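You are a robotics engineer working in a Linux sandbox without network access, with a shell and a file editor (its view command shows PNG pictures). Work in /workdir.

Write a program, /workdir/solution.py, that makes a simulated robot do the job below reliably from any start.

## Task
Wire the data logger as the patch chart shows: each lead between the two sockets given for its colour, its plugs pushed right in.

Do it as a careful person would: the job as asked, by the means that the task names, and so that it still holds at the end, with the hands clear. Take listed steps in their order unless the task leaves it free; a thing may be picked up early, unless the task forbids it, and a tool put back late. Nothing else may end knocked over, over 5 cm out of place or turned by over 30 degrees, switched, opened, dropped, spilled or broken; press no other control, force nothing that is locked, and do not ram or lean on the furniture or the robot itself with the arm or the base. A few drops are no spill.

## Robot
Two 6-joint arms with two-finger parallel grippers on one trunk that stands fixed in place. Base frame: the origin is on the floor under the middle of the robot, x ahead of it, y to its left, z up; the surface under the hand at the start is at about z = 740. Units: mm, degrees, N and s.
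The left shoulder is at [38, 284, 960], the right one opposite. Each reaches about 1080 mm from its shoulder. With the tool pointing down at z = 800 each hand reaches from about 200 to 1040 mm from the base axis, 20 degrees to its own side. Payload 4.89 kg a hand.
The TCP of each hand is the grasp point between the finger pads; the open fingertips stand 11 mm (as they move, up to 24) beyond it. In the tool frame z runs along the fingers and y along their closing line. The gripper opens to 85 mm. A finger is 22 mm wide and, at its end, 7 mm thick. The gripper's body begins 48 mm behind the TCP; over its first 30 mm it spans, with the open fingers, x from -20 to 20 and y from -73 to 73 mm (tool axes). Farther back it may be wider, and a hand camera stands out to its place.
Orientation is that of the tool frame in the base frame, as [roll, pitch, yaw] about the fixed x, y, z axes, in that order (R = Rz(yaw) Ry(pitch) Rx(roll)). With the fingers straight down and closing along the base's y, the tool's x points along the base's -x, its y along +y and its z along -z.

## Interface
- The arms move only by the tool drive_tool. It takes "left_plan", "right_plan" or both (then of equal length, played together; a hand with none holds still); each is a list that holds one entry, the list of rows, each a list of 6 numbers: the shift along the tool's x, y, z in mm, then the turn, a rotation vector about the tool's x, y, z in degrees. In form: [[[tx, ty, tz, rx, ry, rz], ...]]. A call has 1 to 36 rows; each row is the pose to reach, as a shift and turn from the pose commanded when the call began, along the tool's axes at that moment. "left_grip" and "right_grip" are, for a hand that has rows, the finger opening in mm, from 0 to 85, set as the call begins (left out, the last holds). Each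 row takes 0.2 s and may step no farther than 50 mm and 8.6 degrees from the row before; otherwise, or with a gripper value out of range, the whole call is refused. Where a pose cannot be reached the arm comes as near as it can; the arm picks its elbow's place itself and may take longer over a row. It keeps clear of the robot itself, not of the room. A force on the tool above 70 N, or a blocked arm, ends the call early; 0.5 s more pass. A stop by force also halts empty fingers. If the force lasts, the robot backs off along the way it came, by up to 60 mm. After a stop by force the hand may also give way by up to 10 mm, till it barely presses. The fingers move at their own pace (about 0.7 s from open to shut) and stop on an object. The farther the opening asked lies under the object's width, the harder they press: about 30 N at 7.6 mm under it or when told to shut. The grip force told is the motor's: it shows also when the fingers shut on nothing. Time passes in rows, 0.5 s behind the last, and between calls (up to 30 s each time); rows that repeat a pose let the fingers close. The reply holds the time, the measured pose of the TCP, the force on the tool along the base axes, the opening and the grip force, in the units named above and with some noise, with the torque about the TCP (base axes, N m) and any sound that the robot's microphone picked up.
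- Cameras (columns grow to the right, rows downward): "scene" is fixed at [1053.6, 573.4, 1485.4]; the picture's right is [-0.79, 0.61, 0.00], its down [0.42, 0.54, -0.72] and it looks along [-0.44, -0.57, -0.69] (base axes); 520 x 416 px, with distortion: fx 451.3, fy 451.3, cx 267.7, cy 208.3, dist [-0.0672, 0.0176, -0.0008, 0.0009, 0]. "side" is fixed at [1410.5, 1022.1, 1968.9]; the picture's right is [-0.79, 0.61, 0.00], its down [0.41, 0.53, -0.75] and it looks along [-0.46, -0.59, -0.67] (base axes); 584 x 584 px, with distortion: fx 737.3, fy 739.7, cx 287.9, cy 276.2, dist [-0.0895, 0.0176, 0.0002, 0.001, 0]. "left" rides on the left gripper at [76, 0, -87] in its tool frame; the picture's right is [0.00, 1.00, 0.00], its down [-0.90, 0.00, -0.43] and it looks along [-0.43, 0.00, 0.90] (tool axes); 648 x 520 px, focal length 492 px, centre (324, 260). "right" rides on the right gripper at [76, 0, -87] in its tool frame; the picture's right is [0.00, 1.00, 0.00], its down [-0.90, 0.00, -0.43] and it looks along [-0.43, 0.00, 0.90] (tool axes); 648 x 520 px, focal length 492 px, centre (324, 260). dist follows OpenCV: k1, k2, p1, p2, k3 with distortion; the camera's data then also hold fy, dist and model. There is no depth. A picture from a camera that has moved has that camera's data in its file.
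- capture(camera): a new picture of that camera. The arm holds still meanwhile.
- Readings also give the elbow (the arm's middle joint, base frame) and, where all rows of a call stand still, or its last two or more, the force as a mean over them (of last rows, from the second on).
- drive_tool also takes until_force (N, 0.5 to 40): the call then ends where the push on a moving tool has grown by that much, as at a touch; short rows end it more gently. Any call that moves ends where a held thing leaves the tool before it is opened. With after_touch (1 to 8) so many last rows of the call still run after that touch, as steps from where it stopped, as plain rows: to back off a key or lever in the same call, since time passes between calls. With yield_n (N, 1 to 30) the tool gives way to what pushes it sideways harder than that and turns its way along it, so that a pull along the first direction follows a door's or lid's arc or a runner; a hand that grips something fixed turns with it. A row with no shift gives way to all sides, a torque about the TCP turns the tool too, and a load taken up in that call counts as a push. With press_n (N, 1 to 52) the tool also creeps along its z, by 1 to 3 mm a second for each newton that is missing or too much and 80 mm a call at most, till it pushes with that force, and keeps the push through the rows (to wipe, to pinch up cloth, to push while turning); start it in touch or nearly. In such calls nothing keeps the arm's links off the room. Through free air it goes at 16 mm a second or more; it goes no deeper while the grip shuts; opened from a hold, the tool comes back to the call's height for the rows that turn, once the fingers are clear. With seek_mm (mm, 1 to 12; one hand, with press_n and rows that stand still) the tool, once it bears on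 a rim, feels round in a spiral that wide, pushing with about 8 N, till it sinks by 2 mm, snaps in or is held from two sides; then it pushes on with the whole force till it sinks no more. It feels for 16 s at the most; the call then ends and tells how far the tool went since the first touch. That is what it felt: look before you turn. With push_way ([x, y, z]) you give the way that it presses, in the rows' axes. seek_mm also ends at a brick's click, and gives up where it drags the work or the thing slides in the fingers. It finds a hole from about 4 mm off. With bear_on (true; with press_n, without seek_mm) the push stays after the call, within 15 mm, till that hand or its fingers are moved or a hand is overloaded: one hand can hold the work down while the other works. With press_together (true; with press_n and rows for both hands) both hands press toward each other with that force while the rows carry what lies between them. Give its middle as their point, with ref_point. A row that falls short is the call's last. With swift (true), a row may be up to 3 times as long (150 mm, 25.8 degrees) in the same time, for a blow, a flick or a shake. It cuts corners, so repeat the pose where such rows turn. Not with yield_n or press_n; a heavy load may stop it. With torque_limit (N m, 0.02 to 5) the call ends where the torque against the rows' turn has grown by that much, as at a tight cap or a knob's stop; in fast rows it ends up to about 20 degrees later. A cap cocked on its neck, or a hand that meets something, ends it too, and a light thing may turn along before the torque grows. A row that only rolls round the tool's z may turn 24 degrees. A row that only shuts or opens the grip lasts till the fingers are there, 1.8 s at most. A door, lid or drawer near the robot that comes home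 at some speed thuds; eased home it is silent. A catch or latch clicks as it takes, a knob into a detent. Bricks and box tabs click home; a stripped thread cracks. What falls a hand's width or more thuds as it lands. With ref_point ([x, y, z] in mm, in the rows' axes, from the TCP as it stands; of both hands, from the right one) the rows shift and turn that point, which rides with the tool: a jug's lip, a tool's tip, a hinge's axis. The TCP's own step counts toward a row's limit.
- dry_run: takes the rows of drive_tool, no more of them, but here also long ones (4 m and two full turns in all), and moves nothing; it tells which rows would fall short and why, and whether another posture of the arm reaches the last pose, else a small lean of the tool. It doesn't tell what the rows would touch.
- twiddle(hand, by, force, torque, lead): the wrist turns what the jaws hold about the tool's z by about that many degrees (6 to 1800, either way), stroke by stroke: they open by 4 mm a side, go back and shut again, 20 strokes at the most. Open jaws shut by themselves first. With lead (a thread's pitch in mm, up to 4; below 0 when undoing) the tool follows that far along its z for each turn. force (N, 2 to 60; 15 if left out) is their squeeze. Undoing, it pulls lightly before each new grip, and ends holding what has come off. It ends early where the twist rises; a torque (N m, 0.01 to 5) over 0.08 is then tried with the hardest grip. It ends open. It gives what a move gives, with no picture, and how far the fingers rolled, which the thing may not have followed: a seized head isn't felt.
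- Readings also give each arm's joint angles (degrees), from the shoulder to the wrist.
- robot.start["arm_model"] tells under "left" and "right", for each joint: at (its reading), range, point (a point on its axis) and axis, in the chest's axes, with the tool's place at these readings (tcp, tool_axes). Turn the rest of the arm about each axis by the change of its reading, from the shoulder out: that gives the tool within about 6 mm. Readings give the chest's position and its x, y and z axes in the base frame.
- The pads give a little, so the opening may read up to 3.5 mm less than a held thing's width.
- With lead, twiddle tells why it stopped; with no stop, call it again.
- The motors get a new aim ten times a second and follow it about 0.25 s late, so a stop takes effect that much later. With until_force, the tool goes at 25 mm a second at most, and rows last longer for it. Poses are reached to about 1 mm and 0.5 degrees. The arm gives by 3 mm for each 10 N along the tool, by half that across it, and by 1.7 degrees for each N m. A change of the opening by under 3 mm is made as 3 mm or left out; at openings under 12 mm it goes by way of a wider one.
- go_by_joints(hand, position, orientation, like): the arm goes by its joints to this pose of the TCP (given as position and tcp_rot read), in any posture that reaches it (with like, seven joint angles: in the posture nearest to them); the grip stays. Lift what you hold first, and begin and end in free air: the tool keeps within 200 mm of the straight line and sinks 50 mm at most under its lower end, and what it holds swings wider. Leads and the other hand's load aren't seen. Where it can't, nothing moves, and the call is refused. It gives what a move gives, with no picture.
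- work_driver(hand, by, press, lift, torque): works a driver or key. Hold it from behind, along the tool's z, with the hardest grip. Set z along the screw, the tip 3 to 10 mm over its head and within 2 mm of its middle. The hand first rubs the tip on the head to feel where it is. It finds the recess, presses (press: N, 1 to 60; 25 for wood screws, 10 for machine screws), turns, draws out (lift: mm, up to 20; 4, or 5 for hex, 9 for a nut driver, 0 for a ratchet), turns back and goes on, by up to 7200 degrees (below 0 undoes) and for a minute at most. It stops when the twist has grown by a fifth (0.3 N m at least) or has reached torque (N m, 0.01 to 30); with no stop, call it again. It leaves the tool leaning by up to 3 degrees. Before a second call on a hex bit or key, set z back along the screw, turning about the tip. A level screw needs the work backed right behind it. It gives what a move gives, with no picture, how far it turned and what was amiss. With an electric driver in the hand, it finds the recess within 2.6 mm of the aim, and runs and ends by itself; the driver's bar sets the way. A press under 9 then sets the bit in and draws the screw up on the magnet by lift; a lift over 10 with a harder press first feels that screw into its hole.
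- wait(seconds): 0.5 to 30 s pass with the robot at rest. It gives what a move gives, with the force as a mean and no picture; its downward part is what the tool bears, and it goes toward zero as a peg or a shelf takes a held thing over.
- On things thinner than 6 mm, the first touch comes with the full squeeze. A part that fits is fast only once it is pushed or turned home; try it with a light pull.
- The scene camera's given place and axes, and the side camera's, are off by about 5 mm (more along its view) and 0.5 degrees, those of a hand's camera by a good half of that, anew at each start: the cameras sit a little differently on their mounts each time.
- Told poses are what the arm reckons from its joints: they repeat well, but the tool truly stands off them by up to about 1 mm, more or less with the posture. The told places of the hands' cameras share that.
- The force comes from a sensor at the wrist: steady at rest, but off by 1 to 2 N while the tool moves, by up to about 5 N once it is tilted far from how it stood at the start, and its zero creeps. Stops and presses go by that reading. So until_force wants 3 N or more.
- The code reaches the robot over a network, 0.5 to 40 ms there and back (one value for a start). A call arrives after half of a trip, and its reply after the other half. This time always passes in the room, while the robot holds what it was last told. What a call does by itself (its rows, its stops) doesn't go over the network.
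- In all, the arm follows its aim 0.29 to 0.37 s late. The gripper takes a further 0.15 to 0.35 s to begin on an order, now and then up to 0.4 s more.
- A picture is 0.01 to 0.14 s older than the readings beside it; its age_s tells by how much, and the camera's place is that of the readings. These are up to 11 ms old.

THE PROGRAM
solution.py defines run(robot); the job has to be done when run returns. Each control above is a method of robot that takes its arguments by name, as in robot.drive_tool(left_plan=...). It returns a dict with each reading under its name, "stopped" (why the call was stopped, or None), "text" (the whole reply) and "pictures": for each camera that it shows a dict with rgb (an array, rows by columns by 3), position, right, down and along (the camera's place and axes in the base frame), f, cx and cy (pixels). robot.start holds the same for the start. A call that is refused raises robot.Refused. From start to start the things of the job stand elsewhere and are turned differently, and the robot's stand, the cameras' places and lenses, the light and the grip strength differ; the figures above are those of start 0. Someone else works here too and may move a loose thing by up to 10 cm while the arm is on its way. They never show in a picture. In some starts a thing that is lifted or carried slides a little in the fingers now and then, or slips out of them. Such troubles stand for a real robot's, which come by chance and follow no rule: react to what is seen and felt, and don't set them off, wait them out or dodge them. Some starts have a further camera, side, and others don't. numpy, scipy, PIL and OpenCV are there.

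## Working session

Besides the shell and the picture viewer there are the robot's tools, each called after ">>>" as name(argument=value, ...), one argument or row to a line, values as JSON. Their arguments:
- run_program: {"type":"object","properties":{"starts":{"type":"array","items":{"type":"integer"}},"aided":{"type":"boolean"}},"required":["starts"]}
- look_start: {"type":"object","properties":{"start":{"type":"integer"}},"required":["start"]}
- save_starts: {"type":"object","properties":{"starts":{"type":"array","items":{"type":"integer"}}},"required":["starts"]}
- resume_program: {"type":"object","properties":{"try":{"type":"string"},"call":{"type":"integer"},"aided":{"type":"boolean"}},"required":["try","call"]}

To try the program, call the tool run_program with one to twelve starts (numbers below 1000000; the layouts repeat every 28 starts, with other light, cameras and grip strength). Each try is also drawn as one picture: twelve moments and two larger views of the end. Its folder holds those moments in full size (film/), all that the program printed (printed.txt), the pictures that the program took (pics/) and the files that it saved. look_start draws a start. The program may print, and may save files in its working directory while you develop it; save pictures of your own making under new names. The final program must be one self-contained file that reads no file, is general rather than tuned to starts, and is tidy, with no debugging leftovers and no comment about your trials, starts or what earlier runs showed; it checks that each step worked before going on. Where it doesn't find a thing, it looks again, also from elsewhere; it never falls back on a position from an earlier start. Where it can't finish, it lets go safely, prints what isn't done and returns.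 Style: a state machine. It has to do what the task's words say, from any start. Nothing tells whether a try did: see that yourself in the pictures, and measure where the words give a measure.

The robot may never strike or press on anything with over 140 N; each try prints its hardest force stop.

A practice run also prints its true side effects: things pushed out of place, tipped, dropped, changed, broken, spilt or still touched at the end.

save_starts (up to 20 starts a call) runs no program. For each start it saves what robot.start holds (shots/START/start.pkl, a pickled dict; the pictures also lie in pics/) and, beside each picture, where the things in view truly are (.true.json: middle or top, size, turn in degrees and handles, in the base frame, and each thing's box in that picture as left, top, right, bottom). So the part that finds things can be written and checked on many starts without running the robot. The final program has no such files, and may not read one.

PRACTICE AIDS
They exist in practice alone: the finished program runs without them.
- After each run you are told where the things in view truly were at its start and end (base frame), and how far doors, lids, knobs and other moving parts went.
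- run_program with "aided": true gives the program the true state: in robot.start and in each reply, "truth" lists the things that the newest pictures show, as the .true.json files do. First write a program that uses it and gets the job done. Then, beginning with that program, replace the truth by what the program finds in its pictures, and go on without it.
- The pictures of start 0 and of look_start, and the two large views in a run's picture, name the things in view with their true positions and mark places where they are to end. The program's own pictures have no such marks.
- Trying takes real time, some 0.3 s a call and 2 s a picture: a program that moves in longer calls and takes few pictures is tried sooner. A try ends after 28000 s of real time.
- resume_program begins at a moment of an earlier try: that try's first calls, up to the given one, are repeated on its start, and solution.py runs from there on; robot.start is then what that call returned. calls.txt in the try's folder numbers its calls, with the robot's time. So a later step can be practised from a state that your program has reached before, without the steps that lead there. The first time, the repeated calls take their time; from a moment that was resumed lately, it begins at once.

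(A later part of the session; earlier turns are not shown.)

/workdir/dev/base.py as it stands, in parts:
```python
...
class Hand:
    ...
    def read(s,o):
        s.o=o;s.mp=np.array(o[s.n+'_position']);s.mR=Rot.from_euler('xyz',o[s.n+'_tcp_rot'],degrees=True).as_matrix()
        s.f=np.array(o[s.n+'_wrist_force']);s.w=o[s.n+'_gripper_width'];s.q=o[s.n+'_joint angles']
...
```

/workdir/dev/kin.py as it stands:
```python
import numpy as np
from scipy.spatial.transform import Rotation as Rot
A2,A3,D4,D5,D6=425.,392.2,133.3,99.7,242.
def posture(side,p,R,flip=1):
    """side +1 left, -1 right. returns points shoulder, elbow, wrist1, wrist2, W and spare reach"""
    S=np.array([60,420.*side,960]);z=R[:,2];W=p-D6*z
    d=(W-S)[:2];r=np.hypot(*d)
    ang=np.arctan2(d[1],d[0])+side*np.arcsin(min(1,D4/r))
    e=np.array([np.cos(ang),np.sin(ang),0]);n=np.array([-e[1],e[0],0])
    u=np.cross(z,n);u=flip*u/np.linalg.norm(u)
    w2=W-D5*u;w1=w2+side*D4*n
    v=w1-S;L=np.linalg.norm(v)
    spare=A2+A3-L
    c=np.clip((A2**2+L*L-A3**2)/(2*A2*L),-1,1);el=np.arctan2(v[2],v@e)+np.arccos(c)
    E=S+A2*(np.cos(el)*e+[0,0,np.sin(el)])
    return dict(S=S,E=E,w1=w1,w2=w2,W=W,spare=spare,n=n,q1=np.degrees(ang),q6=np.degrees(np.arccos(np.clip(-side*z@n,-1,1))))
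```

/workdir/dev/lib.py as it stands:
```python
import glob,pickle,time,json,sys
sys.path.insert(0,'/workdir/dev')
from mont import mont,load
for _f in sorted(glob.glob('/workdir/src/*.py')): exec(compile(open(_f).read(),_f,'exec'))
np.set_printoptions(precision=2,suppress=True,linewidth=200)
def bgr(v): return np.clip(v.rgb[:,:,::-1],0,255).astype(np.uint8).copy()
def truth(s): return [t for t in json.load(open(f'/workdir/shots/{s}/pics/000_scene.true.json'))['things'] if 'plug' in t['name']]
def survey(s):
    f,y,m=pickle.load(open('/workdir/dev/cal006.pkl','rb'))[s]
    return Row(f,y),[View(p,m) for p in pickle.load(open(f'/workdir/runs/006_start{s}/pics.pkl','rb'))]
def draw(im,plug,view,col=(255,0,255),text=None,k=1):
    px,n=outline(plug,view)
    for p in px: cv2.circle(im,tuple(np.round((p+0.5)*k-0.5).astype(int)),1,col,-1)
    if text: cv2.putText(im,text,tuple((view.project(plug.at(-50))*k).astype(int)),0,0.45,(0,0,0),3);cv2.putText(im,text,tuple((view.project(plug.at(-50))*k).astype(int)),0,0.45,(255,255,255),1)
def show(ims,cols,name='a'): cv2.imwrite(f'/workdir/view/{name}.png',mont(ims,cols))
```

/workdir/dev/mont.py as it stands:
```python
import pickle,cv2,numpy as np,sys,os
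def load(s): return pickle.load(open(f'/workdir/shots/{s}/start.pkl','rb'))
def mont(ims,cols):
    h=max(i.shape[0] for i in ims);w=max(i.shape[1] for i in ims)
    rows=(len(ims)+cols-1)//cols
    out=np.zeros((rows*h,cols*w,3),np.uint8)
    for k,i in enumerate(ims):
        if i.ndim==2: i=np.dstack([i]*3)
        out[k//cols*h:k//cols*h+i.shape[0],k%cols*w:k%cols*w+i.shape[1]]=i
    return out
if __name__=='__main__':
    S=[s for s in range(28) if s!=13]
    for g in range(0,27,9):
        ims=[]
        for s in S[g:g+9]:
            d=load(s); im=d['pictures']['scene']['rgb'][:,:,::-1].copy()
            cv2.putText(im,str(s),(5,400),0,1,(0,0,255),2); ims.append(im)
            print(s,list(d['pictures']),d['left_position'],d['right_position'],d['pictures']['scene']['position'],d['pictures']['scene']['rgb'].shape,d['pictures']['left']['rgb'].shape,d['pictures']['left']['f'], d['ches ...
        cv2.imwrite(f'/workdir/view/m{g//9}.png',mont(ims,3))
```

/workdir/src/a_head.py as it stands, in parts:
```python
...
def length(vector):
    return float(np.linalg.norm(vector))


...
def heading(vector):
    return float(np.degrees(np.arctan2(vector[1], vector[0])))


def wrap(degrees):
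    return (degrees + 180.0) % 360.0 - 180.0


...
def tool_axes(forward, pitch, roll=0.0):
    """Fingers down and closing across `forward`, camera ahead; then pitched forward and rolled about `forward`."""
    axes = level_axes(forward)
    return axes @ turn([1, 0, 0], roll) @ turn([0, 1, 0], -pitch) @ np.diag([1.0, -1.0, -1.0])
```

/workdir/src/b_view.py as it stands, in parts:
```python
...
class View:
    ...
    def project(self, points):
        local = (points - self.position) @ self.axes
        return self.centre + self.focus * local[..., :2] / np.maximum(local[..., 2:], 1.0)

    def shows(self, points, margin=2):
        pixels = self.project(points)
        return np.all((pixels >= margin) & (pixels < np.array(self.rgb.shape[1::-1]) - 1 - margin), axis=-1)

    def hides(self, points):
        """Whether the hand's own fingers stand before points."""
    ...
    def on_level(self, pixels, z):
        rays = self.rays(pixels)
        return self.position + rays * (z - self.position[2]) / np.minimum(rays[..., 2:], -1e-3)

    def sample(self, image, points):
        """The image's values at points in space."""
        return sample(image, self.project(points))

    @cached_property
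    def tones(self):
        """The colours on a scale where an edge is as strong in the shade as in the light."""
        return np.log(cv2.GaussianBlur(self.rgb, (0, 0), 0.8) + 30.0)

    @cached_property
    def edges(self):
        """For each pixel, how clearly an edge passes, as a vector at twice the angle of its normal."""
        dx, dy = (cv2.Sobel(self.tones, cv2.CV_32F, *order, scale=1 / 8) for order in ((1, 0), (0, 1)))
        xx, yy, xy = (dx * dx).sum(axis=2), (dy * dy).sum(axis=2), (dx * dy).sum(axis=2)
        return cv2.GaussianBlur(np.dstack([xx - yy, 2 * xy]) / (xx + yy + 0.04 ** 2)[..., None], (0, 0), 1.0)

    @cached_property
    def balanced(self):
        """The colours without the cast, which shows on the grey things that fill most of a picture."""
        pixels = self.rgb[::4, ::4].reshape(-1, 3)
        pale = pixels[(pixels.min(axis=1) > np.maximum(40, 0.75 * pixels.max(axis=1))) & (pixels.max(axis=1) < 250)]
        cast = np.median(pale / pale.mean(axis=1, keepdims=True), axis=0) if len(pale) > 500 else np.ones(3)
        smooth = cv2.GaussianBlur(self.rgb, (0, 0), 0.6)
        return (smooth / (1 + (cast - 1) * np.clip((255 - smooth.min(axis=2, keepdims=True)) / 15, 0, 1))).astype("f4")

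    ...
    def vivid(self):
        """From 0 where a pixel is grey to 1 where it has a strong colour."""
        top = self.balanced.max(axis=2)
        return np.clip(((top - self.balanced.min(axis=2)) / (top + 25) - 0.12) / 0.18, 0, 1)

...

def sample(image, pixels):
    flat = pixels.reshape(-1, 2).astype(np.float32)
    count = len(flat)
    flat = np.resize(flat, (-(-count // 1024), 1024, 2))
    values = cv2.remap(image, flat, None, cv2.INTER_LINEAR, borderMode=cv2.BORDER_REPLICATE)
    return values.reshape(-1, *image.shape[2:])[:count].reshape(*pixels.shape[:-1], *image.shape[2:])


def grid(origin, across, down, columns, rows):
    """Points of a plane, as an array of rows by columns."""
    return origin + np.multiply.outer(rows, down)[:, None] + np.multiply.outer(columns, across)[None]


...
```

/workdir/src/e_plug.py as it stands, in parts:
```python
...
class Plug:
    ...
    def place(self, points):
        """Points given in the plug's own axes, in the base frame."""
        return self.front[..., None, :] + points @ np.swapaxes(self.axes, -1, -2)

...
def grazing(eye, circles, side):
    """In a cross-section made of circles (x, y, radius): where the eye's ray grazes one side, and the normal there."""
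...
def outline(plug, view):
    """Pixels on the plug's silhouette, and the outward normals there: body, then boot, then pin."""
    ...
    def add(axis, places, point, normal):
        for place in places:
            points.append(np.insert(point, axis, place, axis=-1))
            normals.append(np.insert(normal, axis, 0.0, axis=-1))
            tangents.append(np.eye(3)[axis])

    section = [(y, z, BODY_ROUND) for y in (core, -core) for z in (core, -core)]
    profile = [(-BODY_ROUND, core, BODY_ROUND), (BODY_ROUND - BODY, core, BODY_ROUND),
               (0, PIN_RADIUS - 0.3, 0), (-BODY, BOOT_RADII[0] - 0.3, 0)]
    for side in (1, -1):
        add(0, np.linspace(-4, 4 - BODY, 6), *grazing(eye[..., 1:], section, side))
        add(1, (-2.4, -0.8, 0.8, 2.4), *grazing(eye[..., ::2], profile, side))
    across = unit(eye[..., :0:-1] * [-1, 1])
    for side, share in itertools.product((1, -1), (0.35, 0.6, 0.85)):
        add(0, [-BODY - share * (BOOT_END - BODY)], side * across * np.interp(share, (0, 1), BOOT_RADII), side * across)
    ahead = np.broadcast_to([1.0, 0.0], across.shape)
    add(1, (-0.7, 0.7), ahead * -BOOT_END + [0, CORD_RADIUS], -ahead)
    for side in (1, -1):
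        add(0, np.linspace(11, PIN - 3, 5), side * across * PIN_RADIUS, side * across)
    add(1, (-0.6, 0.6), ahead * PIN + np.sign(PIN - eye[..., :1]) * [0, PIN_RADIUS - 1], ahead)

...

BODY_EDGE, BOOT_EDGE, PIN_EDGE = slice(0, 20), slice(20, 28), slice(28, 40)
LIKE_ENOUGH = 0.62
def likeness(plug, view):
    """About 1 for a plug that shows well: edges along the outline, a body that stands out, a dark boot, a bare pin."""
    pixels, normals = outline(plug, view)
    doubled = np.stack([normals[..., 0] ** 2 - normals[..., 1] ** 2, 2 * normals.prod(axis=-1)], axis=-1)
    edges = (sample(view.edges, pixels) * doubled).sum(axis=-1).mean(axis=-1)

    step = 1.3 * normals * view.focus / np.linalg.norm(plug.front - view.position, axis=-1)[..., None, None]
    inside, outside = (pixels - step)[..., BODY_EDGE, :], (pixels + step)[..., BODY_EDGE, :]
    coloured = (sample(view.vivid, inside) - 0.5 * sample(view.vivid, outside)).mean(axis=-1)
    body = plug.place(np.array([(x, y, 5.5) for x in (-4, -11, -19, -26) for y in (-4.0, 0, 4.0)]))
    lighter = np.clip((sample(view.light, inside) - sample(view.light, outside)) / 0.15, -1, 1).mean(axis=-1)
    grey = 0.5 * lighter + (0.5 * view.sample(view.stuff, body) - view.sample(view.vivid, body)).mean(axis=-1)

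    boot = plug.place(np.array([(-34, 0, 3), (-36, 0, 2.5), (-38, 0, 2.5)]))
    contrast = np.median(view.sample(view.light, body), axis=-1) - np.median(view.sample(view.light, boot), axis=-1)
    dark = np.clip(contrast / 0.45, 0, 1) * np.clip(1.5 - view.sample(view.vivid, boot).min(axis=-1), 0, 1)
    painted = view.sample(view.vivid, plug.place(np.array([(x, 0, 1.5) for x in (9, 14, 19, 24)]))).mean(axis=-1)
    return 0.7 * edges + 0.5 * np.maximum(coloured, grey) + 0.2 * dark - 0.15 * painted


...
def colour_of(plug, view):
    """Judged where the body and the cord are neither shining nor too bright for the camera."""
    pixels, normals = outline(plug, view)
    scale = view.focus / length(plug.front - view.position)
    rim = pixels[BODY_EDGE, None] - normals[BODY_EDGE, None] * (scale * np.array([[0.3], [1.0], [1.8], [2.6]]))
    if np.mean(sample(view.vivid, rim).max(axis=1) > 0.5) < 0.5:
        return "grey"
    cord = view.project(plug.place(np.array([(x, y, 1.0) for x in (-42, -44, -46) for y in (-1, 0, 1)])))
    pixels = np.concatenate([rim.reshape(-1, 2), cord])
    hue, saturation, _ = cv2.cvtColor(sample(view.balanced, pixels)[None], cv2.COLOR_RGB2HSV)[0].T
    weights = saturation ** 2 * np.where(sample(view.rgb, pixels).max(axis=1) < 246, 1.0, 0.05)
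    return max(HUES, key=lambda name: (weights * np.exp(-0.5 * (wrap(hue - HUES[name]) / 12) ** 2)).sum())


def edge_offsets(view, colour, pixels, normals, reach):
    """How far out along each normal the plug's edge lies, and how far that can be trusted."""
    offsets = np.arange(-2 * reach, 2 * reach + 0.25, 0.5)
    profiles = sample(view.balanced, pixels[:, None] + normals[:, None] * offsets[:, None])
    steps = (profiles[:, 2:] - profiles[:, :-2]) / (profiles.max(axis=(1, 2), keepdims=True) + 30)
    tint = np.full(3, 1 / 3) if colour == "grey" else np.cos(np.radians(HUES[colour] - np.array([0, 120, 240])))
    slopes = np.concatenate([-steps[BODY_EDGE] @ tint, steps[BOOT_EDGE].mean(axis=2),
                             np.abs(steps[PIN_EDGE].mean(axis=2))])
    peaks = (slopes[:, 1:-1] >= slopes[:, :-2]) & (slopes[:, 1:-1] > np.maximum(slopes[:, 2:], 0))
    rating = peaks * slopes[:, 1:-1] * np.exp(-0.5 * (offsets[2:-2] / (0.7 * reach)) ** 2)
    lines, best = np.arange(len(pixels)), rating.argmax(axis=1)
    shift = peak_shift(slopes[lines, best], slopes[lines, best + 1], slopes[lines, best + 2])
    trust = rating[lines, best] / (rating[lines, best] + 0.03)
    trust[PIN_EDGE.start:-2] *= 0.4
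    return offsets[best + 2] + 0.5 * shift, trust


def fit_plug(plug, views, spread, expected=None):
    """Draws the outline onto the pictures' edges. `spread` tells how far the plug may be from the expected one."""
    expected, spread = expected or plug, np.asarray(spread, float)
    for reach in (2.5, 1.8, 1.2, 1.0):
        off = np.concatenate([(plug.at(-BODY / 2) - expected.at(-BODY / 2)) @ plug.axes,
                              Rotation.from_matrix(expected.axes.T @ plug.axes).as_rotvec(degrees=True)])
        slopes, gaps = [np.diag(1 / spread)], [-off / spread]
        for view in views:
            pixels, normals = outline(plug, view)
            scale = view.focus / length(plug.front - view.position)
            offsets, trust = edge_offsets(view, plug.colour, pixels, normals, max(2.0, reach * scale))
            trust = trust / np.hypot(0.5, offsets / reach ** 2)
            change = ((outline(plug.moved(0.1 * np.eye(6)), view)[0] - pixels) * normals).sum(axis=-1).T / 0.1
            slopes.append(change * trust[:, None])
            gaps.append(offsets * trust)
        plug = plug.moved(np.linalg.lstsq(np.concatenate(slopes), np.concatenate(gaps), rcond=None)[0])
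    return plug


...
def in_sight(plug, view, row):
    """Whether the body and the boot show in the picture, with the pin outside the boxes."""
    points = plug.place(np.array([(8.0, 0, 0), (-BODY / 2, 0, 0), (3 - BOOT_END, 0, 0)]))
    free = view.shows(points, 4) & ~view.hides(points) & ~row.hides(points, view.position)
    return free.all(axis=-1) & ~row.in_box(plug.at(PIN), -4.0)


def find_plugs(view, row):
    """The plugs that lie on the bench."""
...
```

View /workdir/view/a.png

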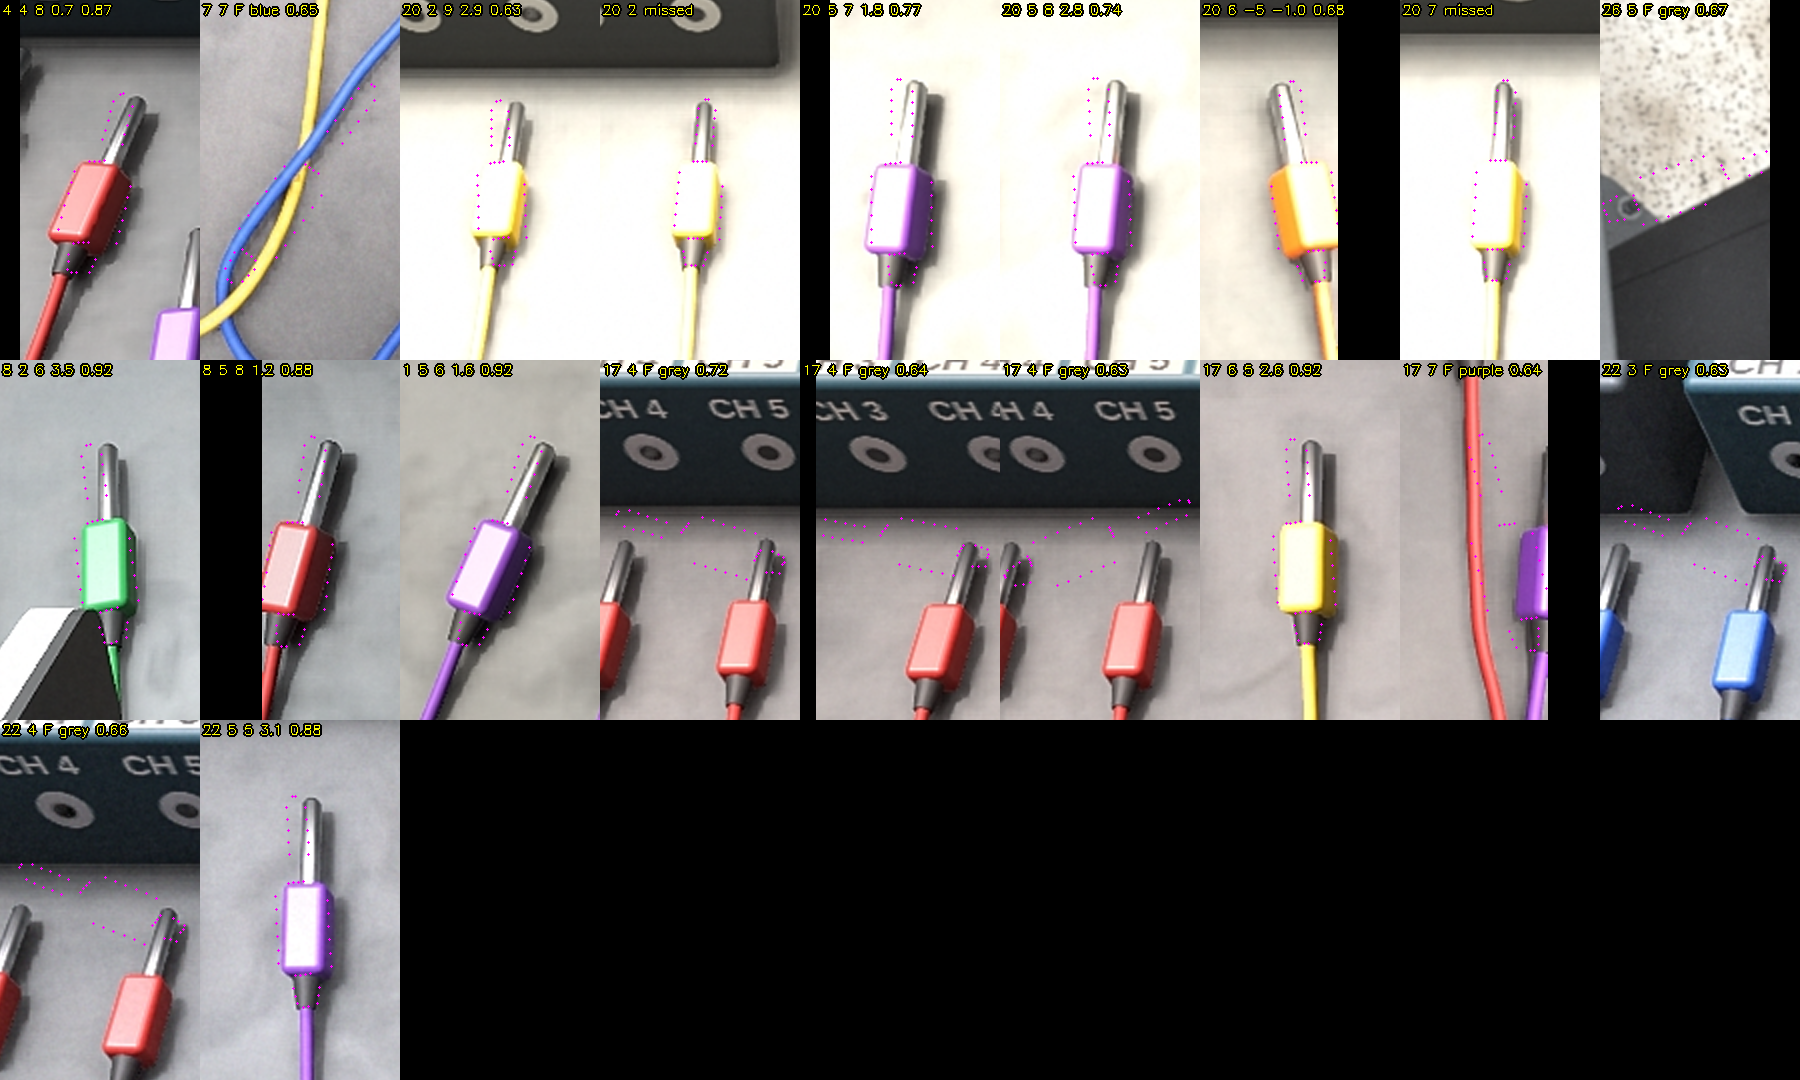

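```bash
cd /workdir/dev; cat > t.py <<'E'
from lib import *
row,V=survey(22);v=V[5]
for p in find_plugs(v,row):
    if p.colour=='purple':
        print(p.front,heading(p.forward),likeness(p,v))
        for k in range(3):
            px,n=outline(p,v);o,t=edge_offsets(v,p.colour,px,n,4.);
            if k==0:print(o.round(1),t.round(1))
            p=fit_plug(p,[v],(3,3,.3,.1,.5,8));print('  ',p.front,heading(p.forward),likeness(p,v))
E
python3 t.py
```

```text
[570.71 -15.32 747.44] -88.54676592036483 1.100939392620855
[ 0.1  0.3  0.1  0.4  0.2  0.3 -0.3 -0.1  0.1  0.1 -0.   0.2  0.4 -0.1  0.1  0.1 -0.6 -0.7 -0.6 -0.6  0.6  0.4  0.4 -0.   0.4  0.1  0.5  0.5 -3.3 -3.5  1.  -3.4 -0.3 -2.1 -2.5 -0.1 -0.3 -0.5 -0.4
 -0.9] [0.7 0.7 0.8 0.7 0.7 0.7 0.8 0.8 0.8 0.8 0.7 0.7 0.7 0.7 0.7 0.7 0.8 0.8 0.8 0.8 0.6 0.6 0.7 0.9 0.9 0.9 0.9 0.8 0.3 0.3 0.3 0.3 0.3 0.3 0.3 0.3 0.3 0.3 0.9 0.8]
   [570.68 -15.32 747.39] -88.60365599975017 1.100481315564259
   [570.7  -15.33 747.34] -88.52788551529792 1.101915248637101
   [570.73 -15.34 747.29] -88.4525585911826 1.1036136202891726
[521.21 -16.3  747.5 ] -84.07760443110664 0.8812200884113894
[-3.4 -2.9 -2.4 -1.7 -1.  -0.5 -1.   0.1  0.3 -0.3 -0.4 -1.  -1.6 -2.2  1.   1.   0.  -0.2 -0.4 -0.6  0.2 -0.3 -0.1 -0.   0.8  0.9  0.6  0.5  2.7  3.  -0.6 -0.  -1.9 -5.1  0.7  0.1  0.9 -0.4 -3.1
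 -2.9] [0.6 0.7 0.7 0.7 0.7 0.8 0.7 0.8 0.7 0.7 0.7 0.7 0.7 0.6 0.6 0.6 0.8 0.8 0.8 0.8 0.6 0.7 0.6 0.9 0.9 0.9 0.8 0.8 0.3 0.3 0.3 0.3 0.3 0.1 0.1 0.1 0.1 0.1 0.3 0.2]
   [520.99 -16.33 747.5 ] -84.52717362745871 0.8886435522296809
   [519.35 -16.43 747.47] -87.2705394276411 1.0263480585534788
   [518.74 -16.24 747.38] -88.43439317627112 1.0444619422923478
```

```bash
cd /workdir; python3 - <<'E'
s=open('src/e_plug.py').read()
s=s.replace('''    steps = (profiles[:, 2:] - profiles[:, :-2]) / (profiles.max(axis=(1, 2), keepdims=True) + 30)
''','''    profiles /= profiles.max(axis=(1, 2), keepdims=True) + 30
''')
s=s.replace('''    slopes = np.concatenate([-steps[BODY_EDGE] @ tint, steps[BOOT_EDGE].mean(axis=2),
                             np.abs(steps[PIN_EDGE].mean(axis=2))])
''','''    levels = profiles.mean(axis=2)
    levels[BODY_EDGE] = -np.maximum.accumulate((profiles[BODY_EDGE] @ tint)[:, ::-1], axis=1)[:, ::-1]
    slopes = levels[:, 2:] - levels[:, :-2]
    slopes[PIN_EDGE] = np.abs(slopes[PIN_EDGE])
''')
s=s.replace("trust[PIN_EDGE.start:-2] *= 0.4","trust[PIN_EDGE.start:-2] *= 0.3\n    trust[BOOT_EDGE.start:BOOT_EDGE.stop - 2] *= 0.6")
s=s.replace("for reach in (2.5, 1.8, 1.2, 1.0):","for reach in (2.5, 2.0, 1.5, 1.2, 1.0):")
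s=s.replace('''    lighter = np.clip((sample(view.light, inside) - sample(view.light, outside)) / 0.15, -1, 1).mean(axis=-1)
    grey = 0.5 * lighter + (0.5 * view.sample(view.stuff, body) - view.sample(view.vivid, body)).mean(axis=-1)
''','''    top = np.median(view.sample(view.light, body), axis=-1)
    lighter = np.clip((top[..., None] - sample(view.light, outside) - 0.03) / 0.12, -1, 1).mean(axis=-1)
    grey = np.maximum(lighter, 0.6 * (top > np.log(278))) - 1.5 * view.sample(view.vivid, body).mean(axis=-1)
''')
s=s.replace("contrast = np.median(view.sample(view.light, body), axis=-1) - np.median","contrast = top - np.median")
s=s.replace("return 0.7 * edges + 0.5 * np.maximum(coloured, grey) + 0.2 * dark - 0.15 * painted","return edges + 0.4 * np.maximum(coloured, 0.8 * grey) + 0.2 * dark - 0.15 * painted - 0.1")
open('src/e_plug.py','w').write(s)
s=open('src/b_view.py').read()
s=s.replace('''        return np.clip(((top - self.balanced.min(axis=2)) / (top + 25) - 0.12) / 0.18, 0, 1)''','''        spread = (top - self.balanced.min(axis=2)) / np.interp(top, (0, 235, 255), (25, 260, 170)).astype("f4")
        return np.clip((spread - 0.12) / 0.18, 0, 1)''')
open('src/b_view.py','w').write(s)
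E
cd dev; python3 t_plug3.py
```

```text
{'colour': 1, 'pose': 6, 'false': 0, 'missed': 4} 317 [0.4  0.8  0.29] 0.971332596352604 [0.71 0.85 1.   1.08]
```

View /workdir/view/a.png

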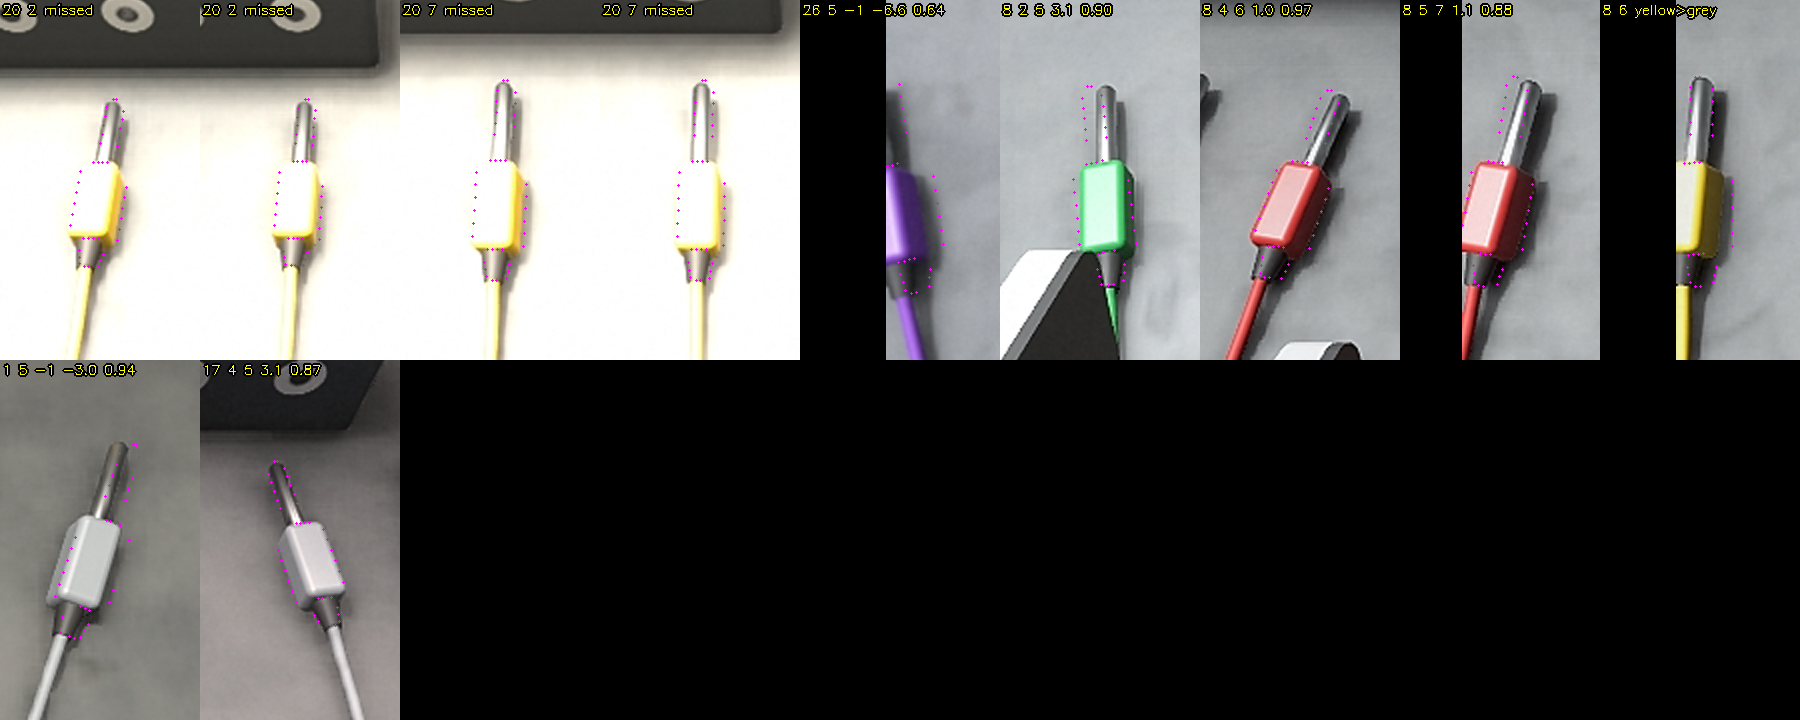

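```bash
cd /workdir/dev; cat > t.py <<'E'
from lib import *
row,V=survey(8);v=V[2]
for p in find_plugs(v,row):
    if p.colour=='green':
        print(p.front,heading(p.forward),likeness(p,v))
        for k in range(2):
            px,n=outline(p,v);o,t=edge_offsets(v,p.colour,px,n,5.);
            if k==0:print(o.round(1),t.round(1))
            p=fit_plug(p,[v],(3,3,.3,.1,.5,8));print('  ',p.front,heading(p.forward),likeness(p,v))
row,V=survey(20);v=V[7]
import lib;lib.LIKE_ENOUGH=0.3
for p in find_plugs(v,row):print(p.colour,v.project(p.front),'%.2f'%likeness(p,v))
E
python3 t.py
```

```text
[968.88 127.14 747.45] -73.57647439175018 0.9009138006477467
[-3.  -2.4 -1.9 -1.3 -0.4  0.3 -0.6 -0.1  0.  -0.3 -2.  -2.8 -3.4 -4.2 -4.8 -0.2 -0.1 -0.2 -0.5 -0.8 -0.9 -1.  -1.5 -6.4 -4.7 -3.6  1.9  1.3  0.6  1.   1.3  2.1 -3.  -4.4 -5.  -5.6 -6.3 -6.8 -0.
  2.6] [0.7 0.8 0.8 0.8 0.8 0.8 0.8 0.8 0.8 0.8 0.7 0.7 0.6 0.6 0.5 0.5 0.8 0.8 0.8 0.8 0.4 0.5 0.5 0.3 0.4 0.5 0.6 0.9 0.3 0.3 0.3 0.2 0.2 0.2 0.2 0.2 0.1 0.1 0.2 0.1]
   [966.97 126.75 747.35] -77.97259952557049 1.0122673193638372
   [966.89 126.75 747.19] -78.20988893218146 1.0135563876434341
blue [449.17 206.53] 1.03
blue [371.42 220.6 ] 1.00
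red [581.97 148.21] 0.95
red [501.64 151.35] 0.92
green [221.78 309.93] 0.92
yellow [249.25 133.73] 0.59
yellow [171.1  133.42] 0.56
grey [159.96 227.01] 0.51
grey [127.6   88.48] 0.45
grey [241.46 270.98] 0.41
grey [241.43 218.15] 0.41
grey [160.17 251.67] 0.39
grey [250.22 421.43] 0.35
grey [123.24 281.08] 0.33
grey [583.43 171.68] 0.32
grey [305.19  92.95] 0.30
```

```bash
cd /workdir; python3 - <<'E'
s=open('src/e_plug.py').read()
s=s.replace('''        add(0, np.linspace(-4, 4 - BODY, 6), *grazing(eye[..., 1:], section, side))
        add(1,''','''        add(0, np.linspace(-4, 4 - BODY, 6), *grazing(eye[..., 1:], section, side))
    for side in (1, -1):
        add(1,''')
s=s.replace('''BODY_EDGE, BOOT_EDGE, PIN_EDGE = slice(0, 20), slice(20, 28), slice(28, 40)''','''BODY_SIDES, BODY_EDGE, BOOT_EDGE, PIN_EDGE = slice(0, 12), slice(0, 20), slice(20, 28), slice(28, 40)''')
s=s.replace('''    tint = np.full(3''','''    if colour != "grey":
        profiles[BODY_SIDES] /= profiles[BODY_SIDES].max(axis=2, keepdims=True) + 0.15
    tint = np.full(3''')
s=s.replace('''    edges = (sample(view.edges, pixels) * doubled).sum(axis=-1).mean(axis=-1)
''','''    glaring = sample(view.glare, pixels)
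    edges = ((sample(view.edges, pixels) * doubled).sum(axis=-1) + 0.3 * glaring).mean(axis=-1)
''')
s=s.replace('''    coloured = (sample(view.vivid, inside) - 0.5 * sample(view.vivid, outside)).mean(axis=-1)
''','''    coloured = sample(view.vivid, inside) - 0.5 * sample(view.vivid, outside) + 0.3 * glaring[..., BODY_EDGE]
''')
s=s.replace("np.maximum(coloured, 0.8 * grey)","np.maximum(coloured.mean(axis=-1), 0.8 * grey)")
s=s.replace("0.6 * (top > np.log(278)))","0.6 * view.sample(view.glare, body).mean(axis=-1))")
s=s.replace("    grey = np.maximum(lighter, 0.6 * view.sample(view.glare, body).mean(axis=-1)) - 1.5 * view.sample(view.vivid, body).mean(axis=-1)","    grey = np.maximum(lighter, 0.6 * view.sample(view.glare, body).mean(axis=-1))\n    grey -= 1.5 * view.sample(view.vivid, body).mean(axis=-1)")
s=s.replace('''    if np.mean(sample(view.vivid, rim).max(axis=1) > 0.5) < 0.5:
        return "grey"''','''    shown = sample(view.glare, rim).min(axis=1) < 0.5
    if np.sum(sample(view.vivid, rim).max(axis=1) > 0.5) <= 0.45 * shown.sum():
        return "grey"''')
s=s.replace('''    points = plug.place(np.array([(8.0, 0, 0), (-BODY / 2, 0, 0), (3 - BOOT_END, 0, 0)]))
    free = view.shows(points, 4)''','''    points = plug.place(np.array([(8.0, 0, 0), (-BODY / 2, 0, 0), (3 - BOOT_END, 0, 0)]))
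    free = view.shows(points, 20)''')
open('src/e_plug.py','w').write(s)
s=open('src/b_view.py').read()
a=s.index('    @cached_property\n    def stuff');b=s.index('\n\ndef sample(image')
s=s[:a]+'''    @cached_property
    def glare(self):
        """1 where the picture is too bright to show anything."""
        return cv2.GaussianBlur((self.rgb.min(axis=2) > 235).astype(np.float32), (0, 0), 1.0) ** 3
'''+s[b:]
open('src/b_view.py','w').write(s)
E
cd dev; python3 t_plug3.py
```

```text
{'colour': 0, 'pose': 7, 'false': 0, 'missed': 1} 307 [0.39 0.68 0.29] 1.0448130960190871 [0.71 0.87 1.   1.09]
```

View /workdir/view/a.png

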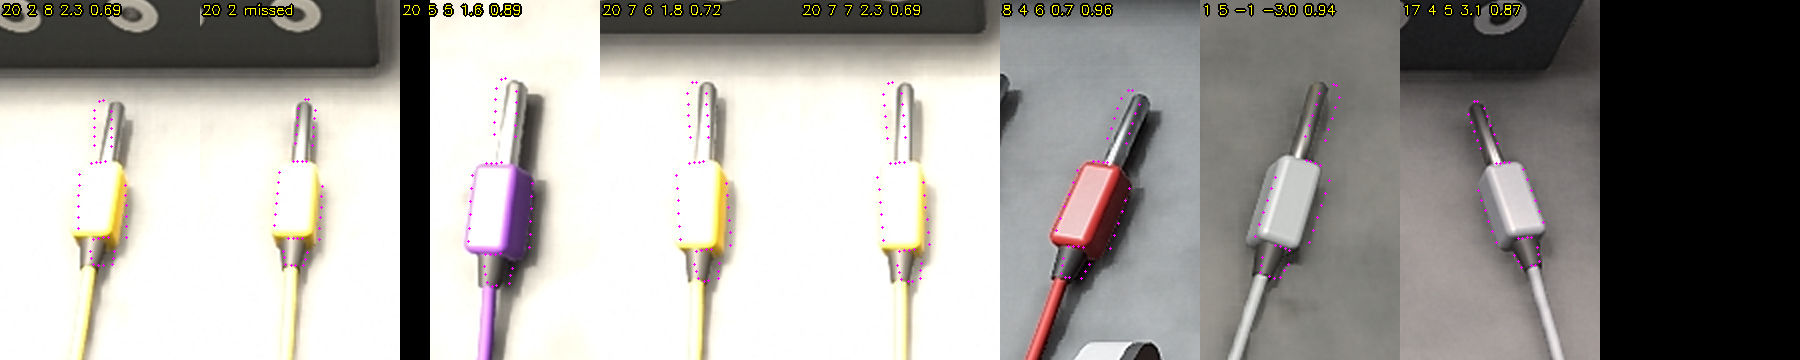

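```bash
cd /workdir/dev; cat > t_reach.py <<'E'
from lib import *
from kin import posture
R0=tool_axes([0,-1,0],30,20);print(R0[:,2],R0[:,0])
def spare(side,p,R):
    q=posture(side,p,R,FL[side]);return q['spare'],min(q['w1'][2],q['w2'][2])
FL={1:1,-1:1}
for side in (1,-1):
    R=np.diag([-1.,1,-1]);p=np.array([520,211*side,1068.]);q=posture(side,p,R,1);print(side,q['w2']-q['W'],q['E'])
for s in range(28):
    if s==13:continue
    T=sorted([t for t in truth(s)],key=lambda t:-t['centre'][0])[:2];line=f'{s:2d}'
    for t in T:
        c=np.array(t['centre'],float);h=wrap(t['yaw']+90);line+=f' | {c[0]:.0f},{c[1]:.0f} h{h+90:.0f}:'
        for dy,roll in ((0,0),(20,0),(30,0),(45,0),(30,15),(45,15)):
            best=(-999,0)
            for pitch in (20,30,40,50):
                f=np.array([np.cos(np.radians(h+dy)),np.sin(np.radians(h+dy)),0]);R=tool_axes(f,pitch,roll*np.sign(R0[0,2]))
                f0=np.array([np.cos(np.radians(h)),np.sin(np.radians(h)),0]);p=c-10*f0-6*f-R@[-11,0,23.5]-[0,0,6]
                sp,low=spare(1,p,R)
                if low>810:best=max(best,(sp,pitch))
            line+=f' {best[0]:4.0f}/{best[1]}'
    print(line)
E
python3 t_reach.py
```

```text
[ 0.3  -0.5  -0.81] [-0.17 -0.87  0.47]
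1 [-98.43  15.83   0.  ] [  62.65  419.57 1384.99]
-1 [-98.43 -15.83   0.  ] [  62.65 -419.57 1384.99]
 0 | 974,39 h2:    3/50   54/50   72/50   91/50   91/50  101/50 | 922,39 h4:   61/50  109/50  126/50  143/50  143/50  151/50
 1 | 966,106 h20:   76/50  113/50  125/50  134/50  135/50  133/50 | 917,88 h20:  121/50  156/50  167/50  174/50  176/50  172/50
 2 | 1010,-18 h2:  -46/50    2/50   19/50   37/50   37/50   46/50 | 958,-20 h2:    4/50   51/50   68/50   85/50   85/50   93/50
 3 | 976,-1 h24:   47/50   76/50   83/50   85/50   87/50   77/50 | 929,-23 h24:   85/50  111/50  118/50  117/50  119/50  107/50
 4 | 1023,-94 h-7: -110/50  -56/50  -37/50  -15/50  -15/50   -2/50 | 971,-88 h-7:  -58/50   -5/50   14/50   35/50   35/50   47/50
 5 | 1002,33 h-24: -102/20  -51/50  -19/50   18/50   16/40   43/50 | 955,54 h-24:  -50/20   -1/50   32/50   70/50   68/40   95/50
 6 | 1015,66 h-24: -105/20  -59/50  -25/50   14/50   12/40   40/50 | 967,87 h-24:  -53/20   -8/50   26/50   66/50   64/40   92/50
 7 | 1025,-92 h14:  -52/50  -18/50   -7/50    0/50    2/50   -2/50 | 974,-104 h13:  -11/50   23/50   33/50   39/50   41/50   36/50
 8 | 1016,141 h11:    6/50   54/50   71/50   88/50   89/50   97/50 | 965,131 h11:   56/50  103/50  119/50  136/50  136/50  143/50
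 9 | 969,87 h-9:  -24/40   42/50   66/50   94/50   93/50  113/50 | 918,95 h-9:   28/40   94/50  119/50  147/50  145/50  164/50
10 | 972,21 h7:   16/50   61/50   77/50   92/50   92/50   98/50 | 920,15 h7:   66/50  109/50  124/50  138/50  139/50  143/50
11 | 991,29 h30:   53/50   78/50   84/50   82/50   84/50   71/50 | 946,2 h30:   88/50  111/50  115/50  110/50  113/50   98/50
12 | 1008,32 h-12:  -83/40  -17/50    8/50   36/50   35/50   55/50 | 957,43 h-12:  -30/40   36/50   61/50   89/50   87/50  107/50
14 | 996,19 h-6:  -52/50    8/50   29/50   53/50   52/50   68/50 | 944,24 h-6:    1/50   60/50   81/50  105/50  104/50  119/50
15 | 998,59 h32:   59/50   83/50   89/50   86/50   89/50   75/50 | 954,31 h33:   95/50  117/50  120/50  114/50  117/50  101/50
16 | 1032,23 h4:  -52/50   -3/50   15/50   33/50   33/50   42/50 | 980,19 h4:   -1/50   47/50   64/50   81/50   81/50   89/50
17 | 972,47 h-4:  -15/50   44/50   65/50   88/50   87/50  102/50 | 920,50 h-4:   37/50   96/50  116/50  139/50  138/50  153/50
18 | 1002,10 h-22: -105/20  -48/50  -18/50   16/50   14/50   40/50 | 953,30 h-22:  -52/20    4/50   35/50   70/50   67/50   93/50
19 | 1017,122 h-15:  -78/20  -21/50    9/50   43/50   41/50   66/50 | 967,136 h-15:  -26/20   31/50   61/50   96/50   93/50  119/50
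20 | 966,-12 h2:   -2/50   46/50   63/50   81/50   81/50   89/50 | 952,-132 h0:  -34/50    9/50   24/50   39/50   40/50   44/50
21 | 996,8 h-24: -103/20  -50/50  -19/50   17/50   15/50   42/50 | 949,29 h-24:  -52/20    1/50   33/50   69/50   66/40   93/50
22 | 981,-6 h12:   14/50   53/50   66/50   77/50   78/50   78/50 | 930,-16 h12:   60/50   98/50  110/50  119/50  120/50  119/50
23 | 989,-4 h2:  -22/50   27/50   44/50   62/50   62/50   71/50 | 937,-6 h2:   28/50   76/50   93/50  110/50  110/50  118/50
24 | 968,53 h-3:   -6/50   52/50   72/50   95/50   94/50  109/50 | 916,56 h-3:   46/50  104/50  124/50  146/50  146/50  159/50
25 | 1035,37 h-13: -111/30  -46/50  -20/50   10/50    8/50   29/50 | 984,49 h-13:  -58/30    7/50   33/50   63/50   61/50   82/50
26 | 1022,19 h-4:  -70/50  -12/50    8/50   31/50   31/50   46/50 | 970,23 h-4:  -18/50   40/50   60/50   82/50   82/50   96/50
27 | 997,44 h-6:  -48/50   13/50   35/50   60/50   59/50   76/50 | 945,50 h-6:    5/50   66/50   88/50  112/50  111/50  127/50
```

```bash
cd /workdir; cat > src/d_chart.py <<'E'


# ---------------------------------------------------------------- the chart

def colour_bars(view, colour):
    """The left and right ends of long, thin, nearly level patches of a colour."""
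    hue = cv2.cvtColor(view.balanced, cv2.COLOR_RGB2HSV)[..., 0]
    hues = np.array(list(HUES.values()), np.float32)
    nearest = np.abs(wrap(hue[..., None] - hues)).argmin(axis=2)
    mask = (nearest == list(HUES).index(colour)) & (view.vivid > 0.7)
    mask = cv2.morphologyEx(mask.astype(np.uint8), cv2.MORPH_OPEN, np.ones((2, 5), np.uint8), anchor=(2, 0))
    count, labels, sizes, _ = cv2.connectedComponentsWithStats(mask)
    bars = []
    for label in range(1, count):
        if sizes[label, cv2.CC_STAT_WIDTH] > 70:
            pixels = np.argwhere(labels == label)[:, ::-1]
            middle = pixels.mean(axis=0)
            spreads, ways = np.linalg.eigh(np.cov(pixels.T))
            way = ways[:, 1] * np.sign(ways[0, 1])
            if spreads[1] > 80 * spreads[0] and way[0] > 0.9:
                bars.append(middle + np.outer(np.percentile((pixels - middle) @ way, (0.5, 99.5)), way))
    return bars


def on_chart(warp, across, down):
    """Pixels of a grid on the chart, where the drawn leads go across from 0 to 1 and lie one unit apart."""
    return cv2.perspectiveTransform(np.dstack(np.meshgrid(across, down)).astype(float), warp)


def find_chart(view):
    """The warp from the chart to the picture and each colour's line, or None."""
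    def scatter(bars):
        return np.abs(np.diff(sorted(bars, key=lambda bar: bar[0, 1]), axis=0)[:, :, 0]).max()

    choices = list(itertools.product(*(colour_bars(view, colour)[:4] for colour in HUES)))
    if not choices:
        return None
    bars = np.array(min(choices, key=scatter))
    order = np.argsort(bars[:, :, 1].sum(axis=1))
    gaps = np.linalg.norm(np.diff(bars[order].mean(axis=1), axis=0), axis=1)
    lines = np.zeros(len(bars))
    lines[order] = np.cumsum([0, *np.round(gaps / np.median(gaps))])
    places = np.array([(end, line) for line in lines for end in (0, 1)], float)
    warp = cv2.findHomography(places, bars.reshape(-1, 2))[0]
    if warp is None or lines.max() > 6 or len(set(lines)) < len(lines):
        return None
    if np.abs(cv2.perspectiveTransform(places[None], warp)[0] - bars.reshape(-1, 2)).max() > 4:
        return None

    def drawn(line):
        shade = sample(view.light, on_chart(warp, np.linspace(0.2, 0.8, 25), line + np.array([0.0, 0.3])))
        return np.percentile(shade[1] - shade[0], 20)

    grey = max(set(range(int(lines.max()) - 6, 7)) - set(lines), key=drawn)
    return warp, dict(zip(COLOURS, [*lines, grey]))


def lettering(ink):
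    """The writing in the middle of a patch, cut out and brought to one size."""
    ink = cv2.GaussianBlur(ink.astype(np.float32), (0, 0), 1.0)
    ink = ink - cv2.morphologyEx(ink, cv2.MORPH_OPEN, np.ones((31, 31), np.uint8))
    _, _, boxes, _ = cv2.connectedComponentsWithStats((ink > 0.45 * np.percentile(ink, 98)).astype(np.uint8))
    left, top, width, height, _ = boxes[1:].T
    letters = ((height > 0.25 * len(ink)) & (top > 0) & (top + height < len(ink))
               & (left > 0) & (left + width < ink.shape[1]))
    if not letters.any():
        return np.zeros((32, 128), np.float32)
    rows = slice(int(np.median(top[letters])), int(np.median((top + height)[letters])))
    columns = slice(left[letters].min(), (left + width)[letters].max())
    return cv2.GaussianBlur(cv2.resize(ink[rows, columns], (128, 32), interpolation=cv2.INTER_AREA), (0, 0), 1.2)


def socket_labels(views, row):
    """The writing over each socket from the picture that shows it best, or None where one is in no picture."""
    labels = []
    for socket in row.sockets:
        patch = grid(socket + 29 * UP, row.rightward, -UP, np.arange(-21, 21, 0.25), np.arange(0, 19, 0.25))
        corners = patch[::15, ::33].reshape(-1, 3)
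        clear = [view for view in views if view.shows(corners).all() and not view.hides(corners).any()]
        if not clear:
            return None
        view = max(clear, key=lambda view: (socket - view.position) @ row.inward / length(socket - view.position) ** 2)
        labels.append(lettering(view.sample(view.rgb.mean(axis=2), patch)))
    return labels


def match_words(words, labels, first_column):
    """For each word the label that it equals, or None where the reading is in doubt."""
    def alike(word, label):
        padded = cv2.copyMakeBorder(word[:, first_column:], 2, 2, 4, 4, cv2.BORDER_REPLICATE)
        return cv2.matchTemplate(padded, label[:, first_column:], cv2.TM_CCOEFF_NORMED).max()

    scores = np.array([[alike(word, label) for label in labels] for word in words])
    lines, chosen = linear_sum_assignment(-scores)
    own = scores[lines, chosen]
    swapped = scores[:, chosen] + scores[:, chosen].T - own - own[:, None]
    sure = np.sort(own)[1] > 0.55 and swapped[~np.eye(len(own), dtype=bool)].max() < -0.12
    return chosen if sure else None


def read_chart(view, labels):
    """For each socket the colour that belongs in it, or None."""
    chart = find_chart(view)
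    if chart is None:
        return None
    warp, lines = chart
    wiring = {}
    for sockets, across, first_column in ((SOURCES, (-0.62, -0.01), 0), (CHANNELS, (1.01, 1.5), 88)):
        words = []
        for line in lines.values():
            pixels = on_chart(warp, np.arange(*across, 1 / 300), line + np.arange(-0.7, 0.5, 1 / 55))
            words.append(lettering(-sample(view.rgb.mean(axis=2), pixels)))
        chosen = match_words(words, [labels[socket] for socket in sockets], first_column)
        if chosen is None:
            return None
        wiring.update({sockets[label]: colour for label, colour in zip(chosen, lines)})
    return wiring
E
cd dev; cat > t_chart.py <<'E'
from lib import *
import lib
ims=[];W=[]
_m=lib.match_words
def mw(words,labels,fc):
    W.append(np.vstack([np.hstack([x/(x.max()+1e-6)*255 for x in L]) for L in (words,labels)]).astype(np.uint8))
    return _m(words,labels,fc)
lib.match_words=mw
for s in (4,7,20,26,8,1,17,22):
    row,V=survey(s);L=socket_labels(V[2:],row);c=find_chart(V[1])
    print(s,c and c[1],read_chart(V[1],L))
show(W,2)
E
python3 t_chart.py
```

```text
4 {'red': np.float64(0.0), 'orange': np.float64(5.0), 'yellow': np.float64(1.0), 'green': np.float64(2.0), 'blue': np.float64(3.0), 'purple': np.float64(4.0), 'grey': 6} None
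7 {'red': np.float64(0.0), 'orange': np.float64(5.0), 'yellow': np.float64(1.0), 'green': np.float64(2.0), 'blue': np.float64(3.0), 'purple': np.float64(4.0), 'grey': 6} {0: 'red', 12: 'orange', 1: 'yellow', 2: 'green', 3: 'blue', 11: 'purple', 13: 'grey', 5: 'red', 8: 'orange', 4: 'yellow', 7: 'green', 6: 'blue', 10: 'purple', 9: 'grey'}
20 {'red': np.float64(0.0), 'orange': np.float64(5.0), 'yellow': np.float64(1.0), 'green': np.float64(2.0), 'blue': np.float64(3.0), 'purple': np.float64(4.0), 'grey': 6} {0: 'red', 12: 'orange', 1: 'yellow', 2: 'green', 3: 'blue', 11: 'purple', 13: 'grey', 5: 'red', 8: 'orange', 4: 'yellow', 7: 'green', 6: 'blue', 10: 'purple', 9: 'grey'}
26 {'red': np.float64(0.0), 'orange': np.float64(5.0), 'yellow': np.float64(1.0), 'green': np.float64(2.0), 'blue': np.float64(3.0), 'purple': np.float64(4.0), 'grey': 6} {0: 'red', 12: 'orange', 1: 'yellow', 2: 'green', 3: 'blue', 11: 'purple', 13: 'grey', 5: 'red', 8: 'orange', 4: 'yellow', 7: 'green', 6: 'blue', 10: 'purple', 9: 'grey'}
8 {'red': np.float64(0.0), 'orange': np.float64(5.0), 'yellow': np.float64(1.0), 'green': np.float64(2.0), 'blue': np.float64(3.0), 'purple': np.float64(4.0), 'grey': 6} None
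1 {'red': np.float64(0.0), 'orange': np.float64(5.0), 'yellow': np.float64(1.0), 'green': np.float64(2.0), 'blue': np.float64(3.0), 'purple': np.float64(4.0), 'grey': 6} {0: 'red', 12: 'orange', 1: 'yellow', 2: 'green', 3: 'blue', 11: 'purple', 13: 'grey', 5: 'red', 8: 'orange', 4: 'yellow', 7: 'green', 6: 'blue', 10: 'purple', 9: 'grey'}
17 {'red': np.float64(0.0), 'orange': np.float64(5.0), 'yellow': np.float64(1.0), 'green': np.float64(2.0), 'blue': np.float64(3.0), 'purple': np.float64(4.0), 'grey': 6} None
22 {'red': np.float64(0.0), 'orange': np.float64(5.0), 'yellow': np.float64(1.0), 'green': np.float64(2.0), 'blue': np.float64(3.0), 'purple': np.float64(4.0), 'grey': 6} {0: 'red', 12: 'orange', 1: 'yellow', 2: 'green', 3: 'blue', 11: 'purple', 13: 'grey', 5: 'red', 8: 'orange', 4: 'yellow', 7: 'green', 6: 'blue', 10: 'purple', 9: 'grey'}
```

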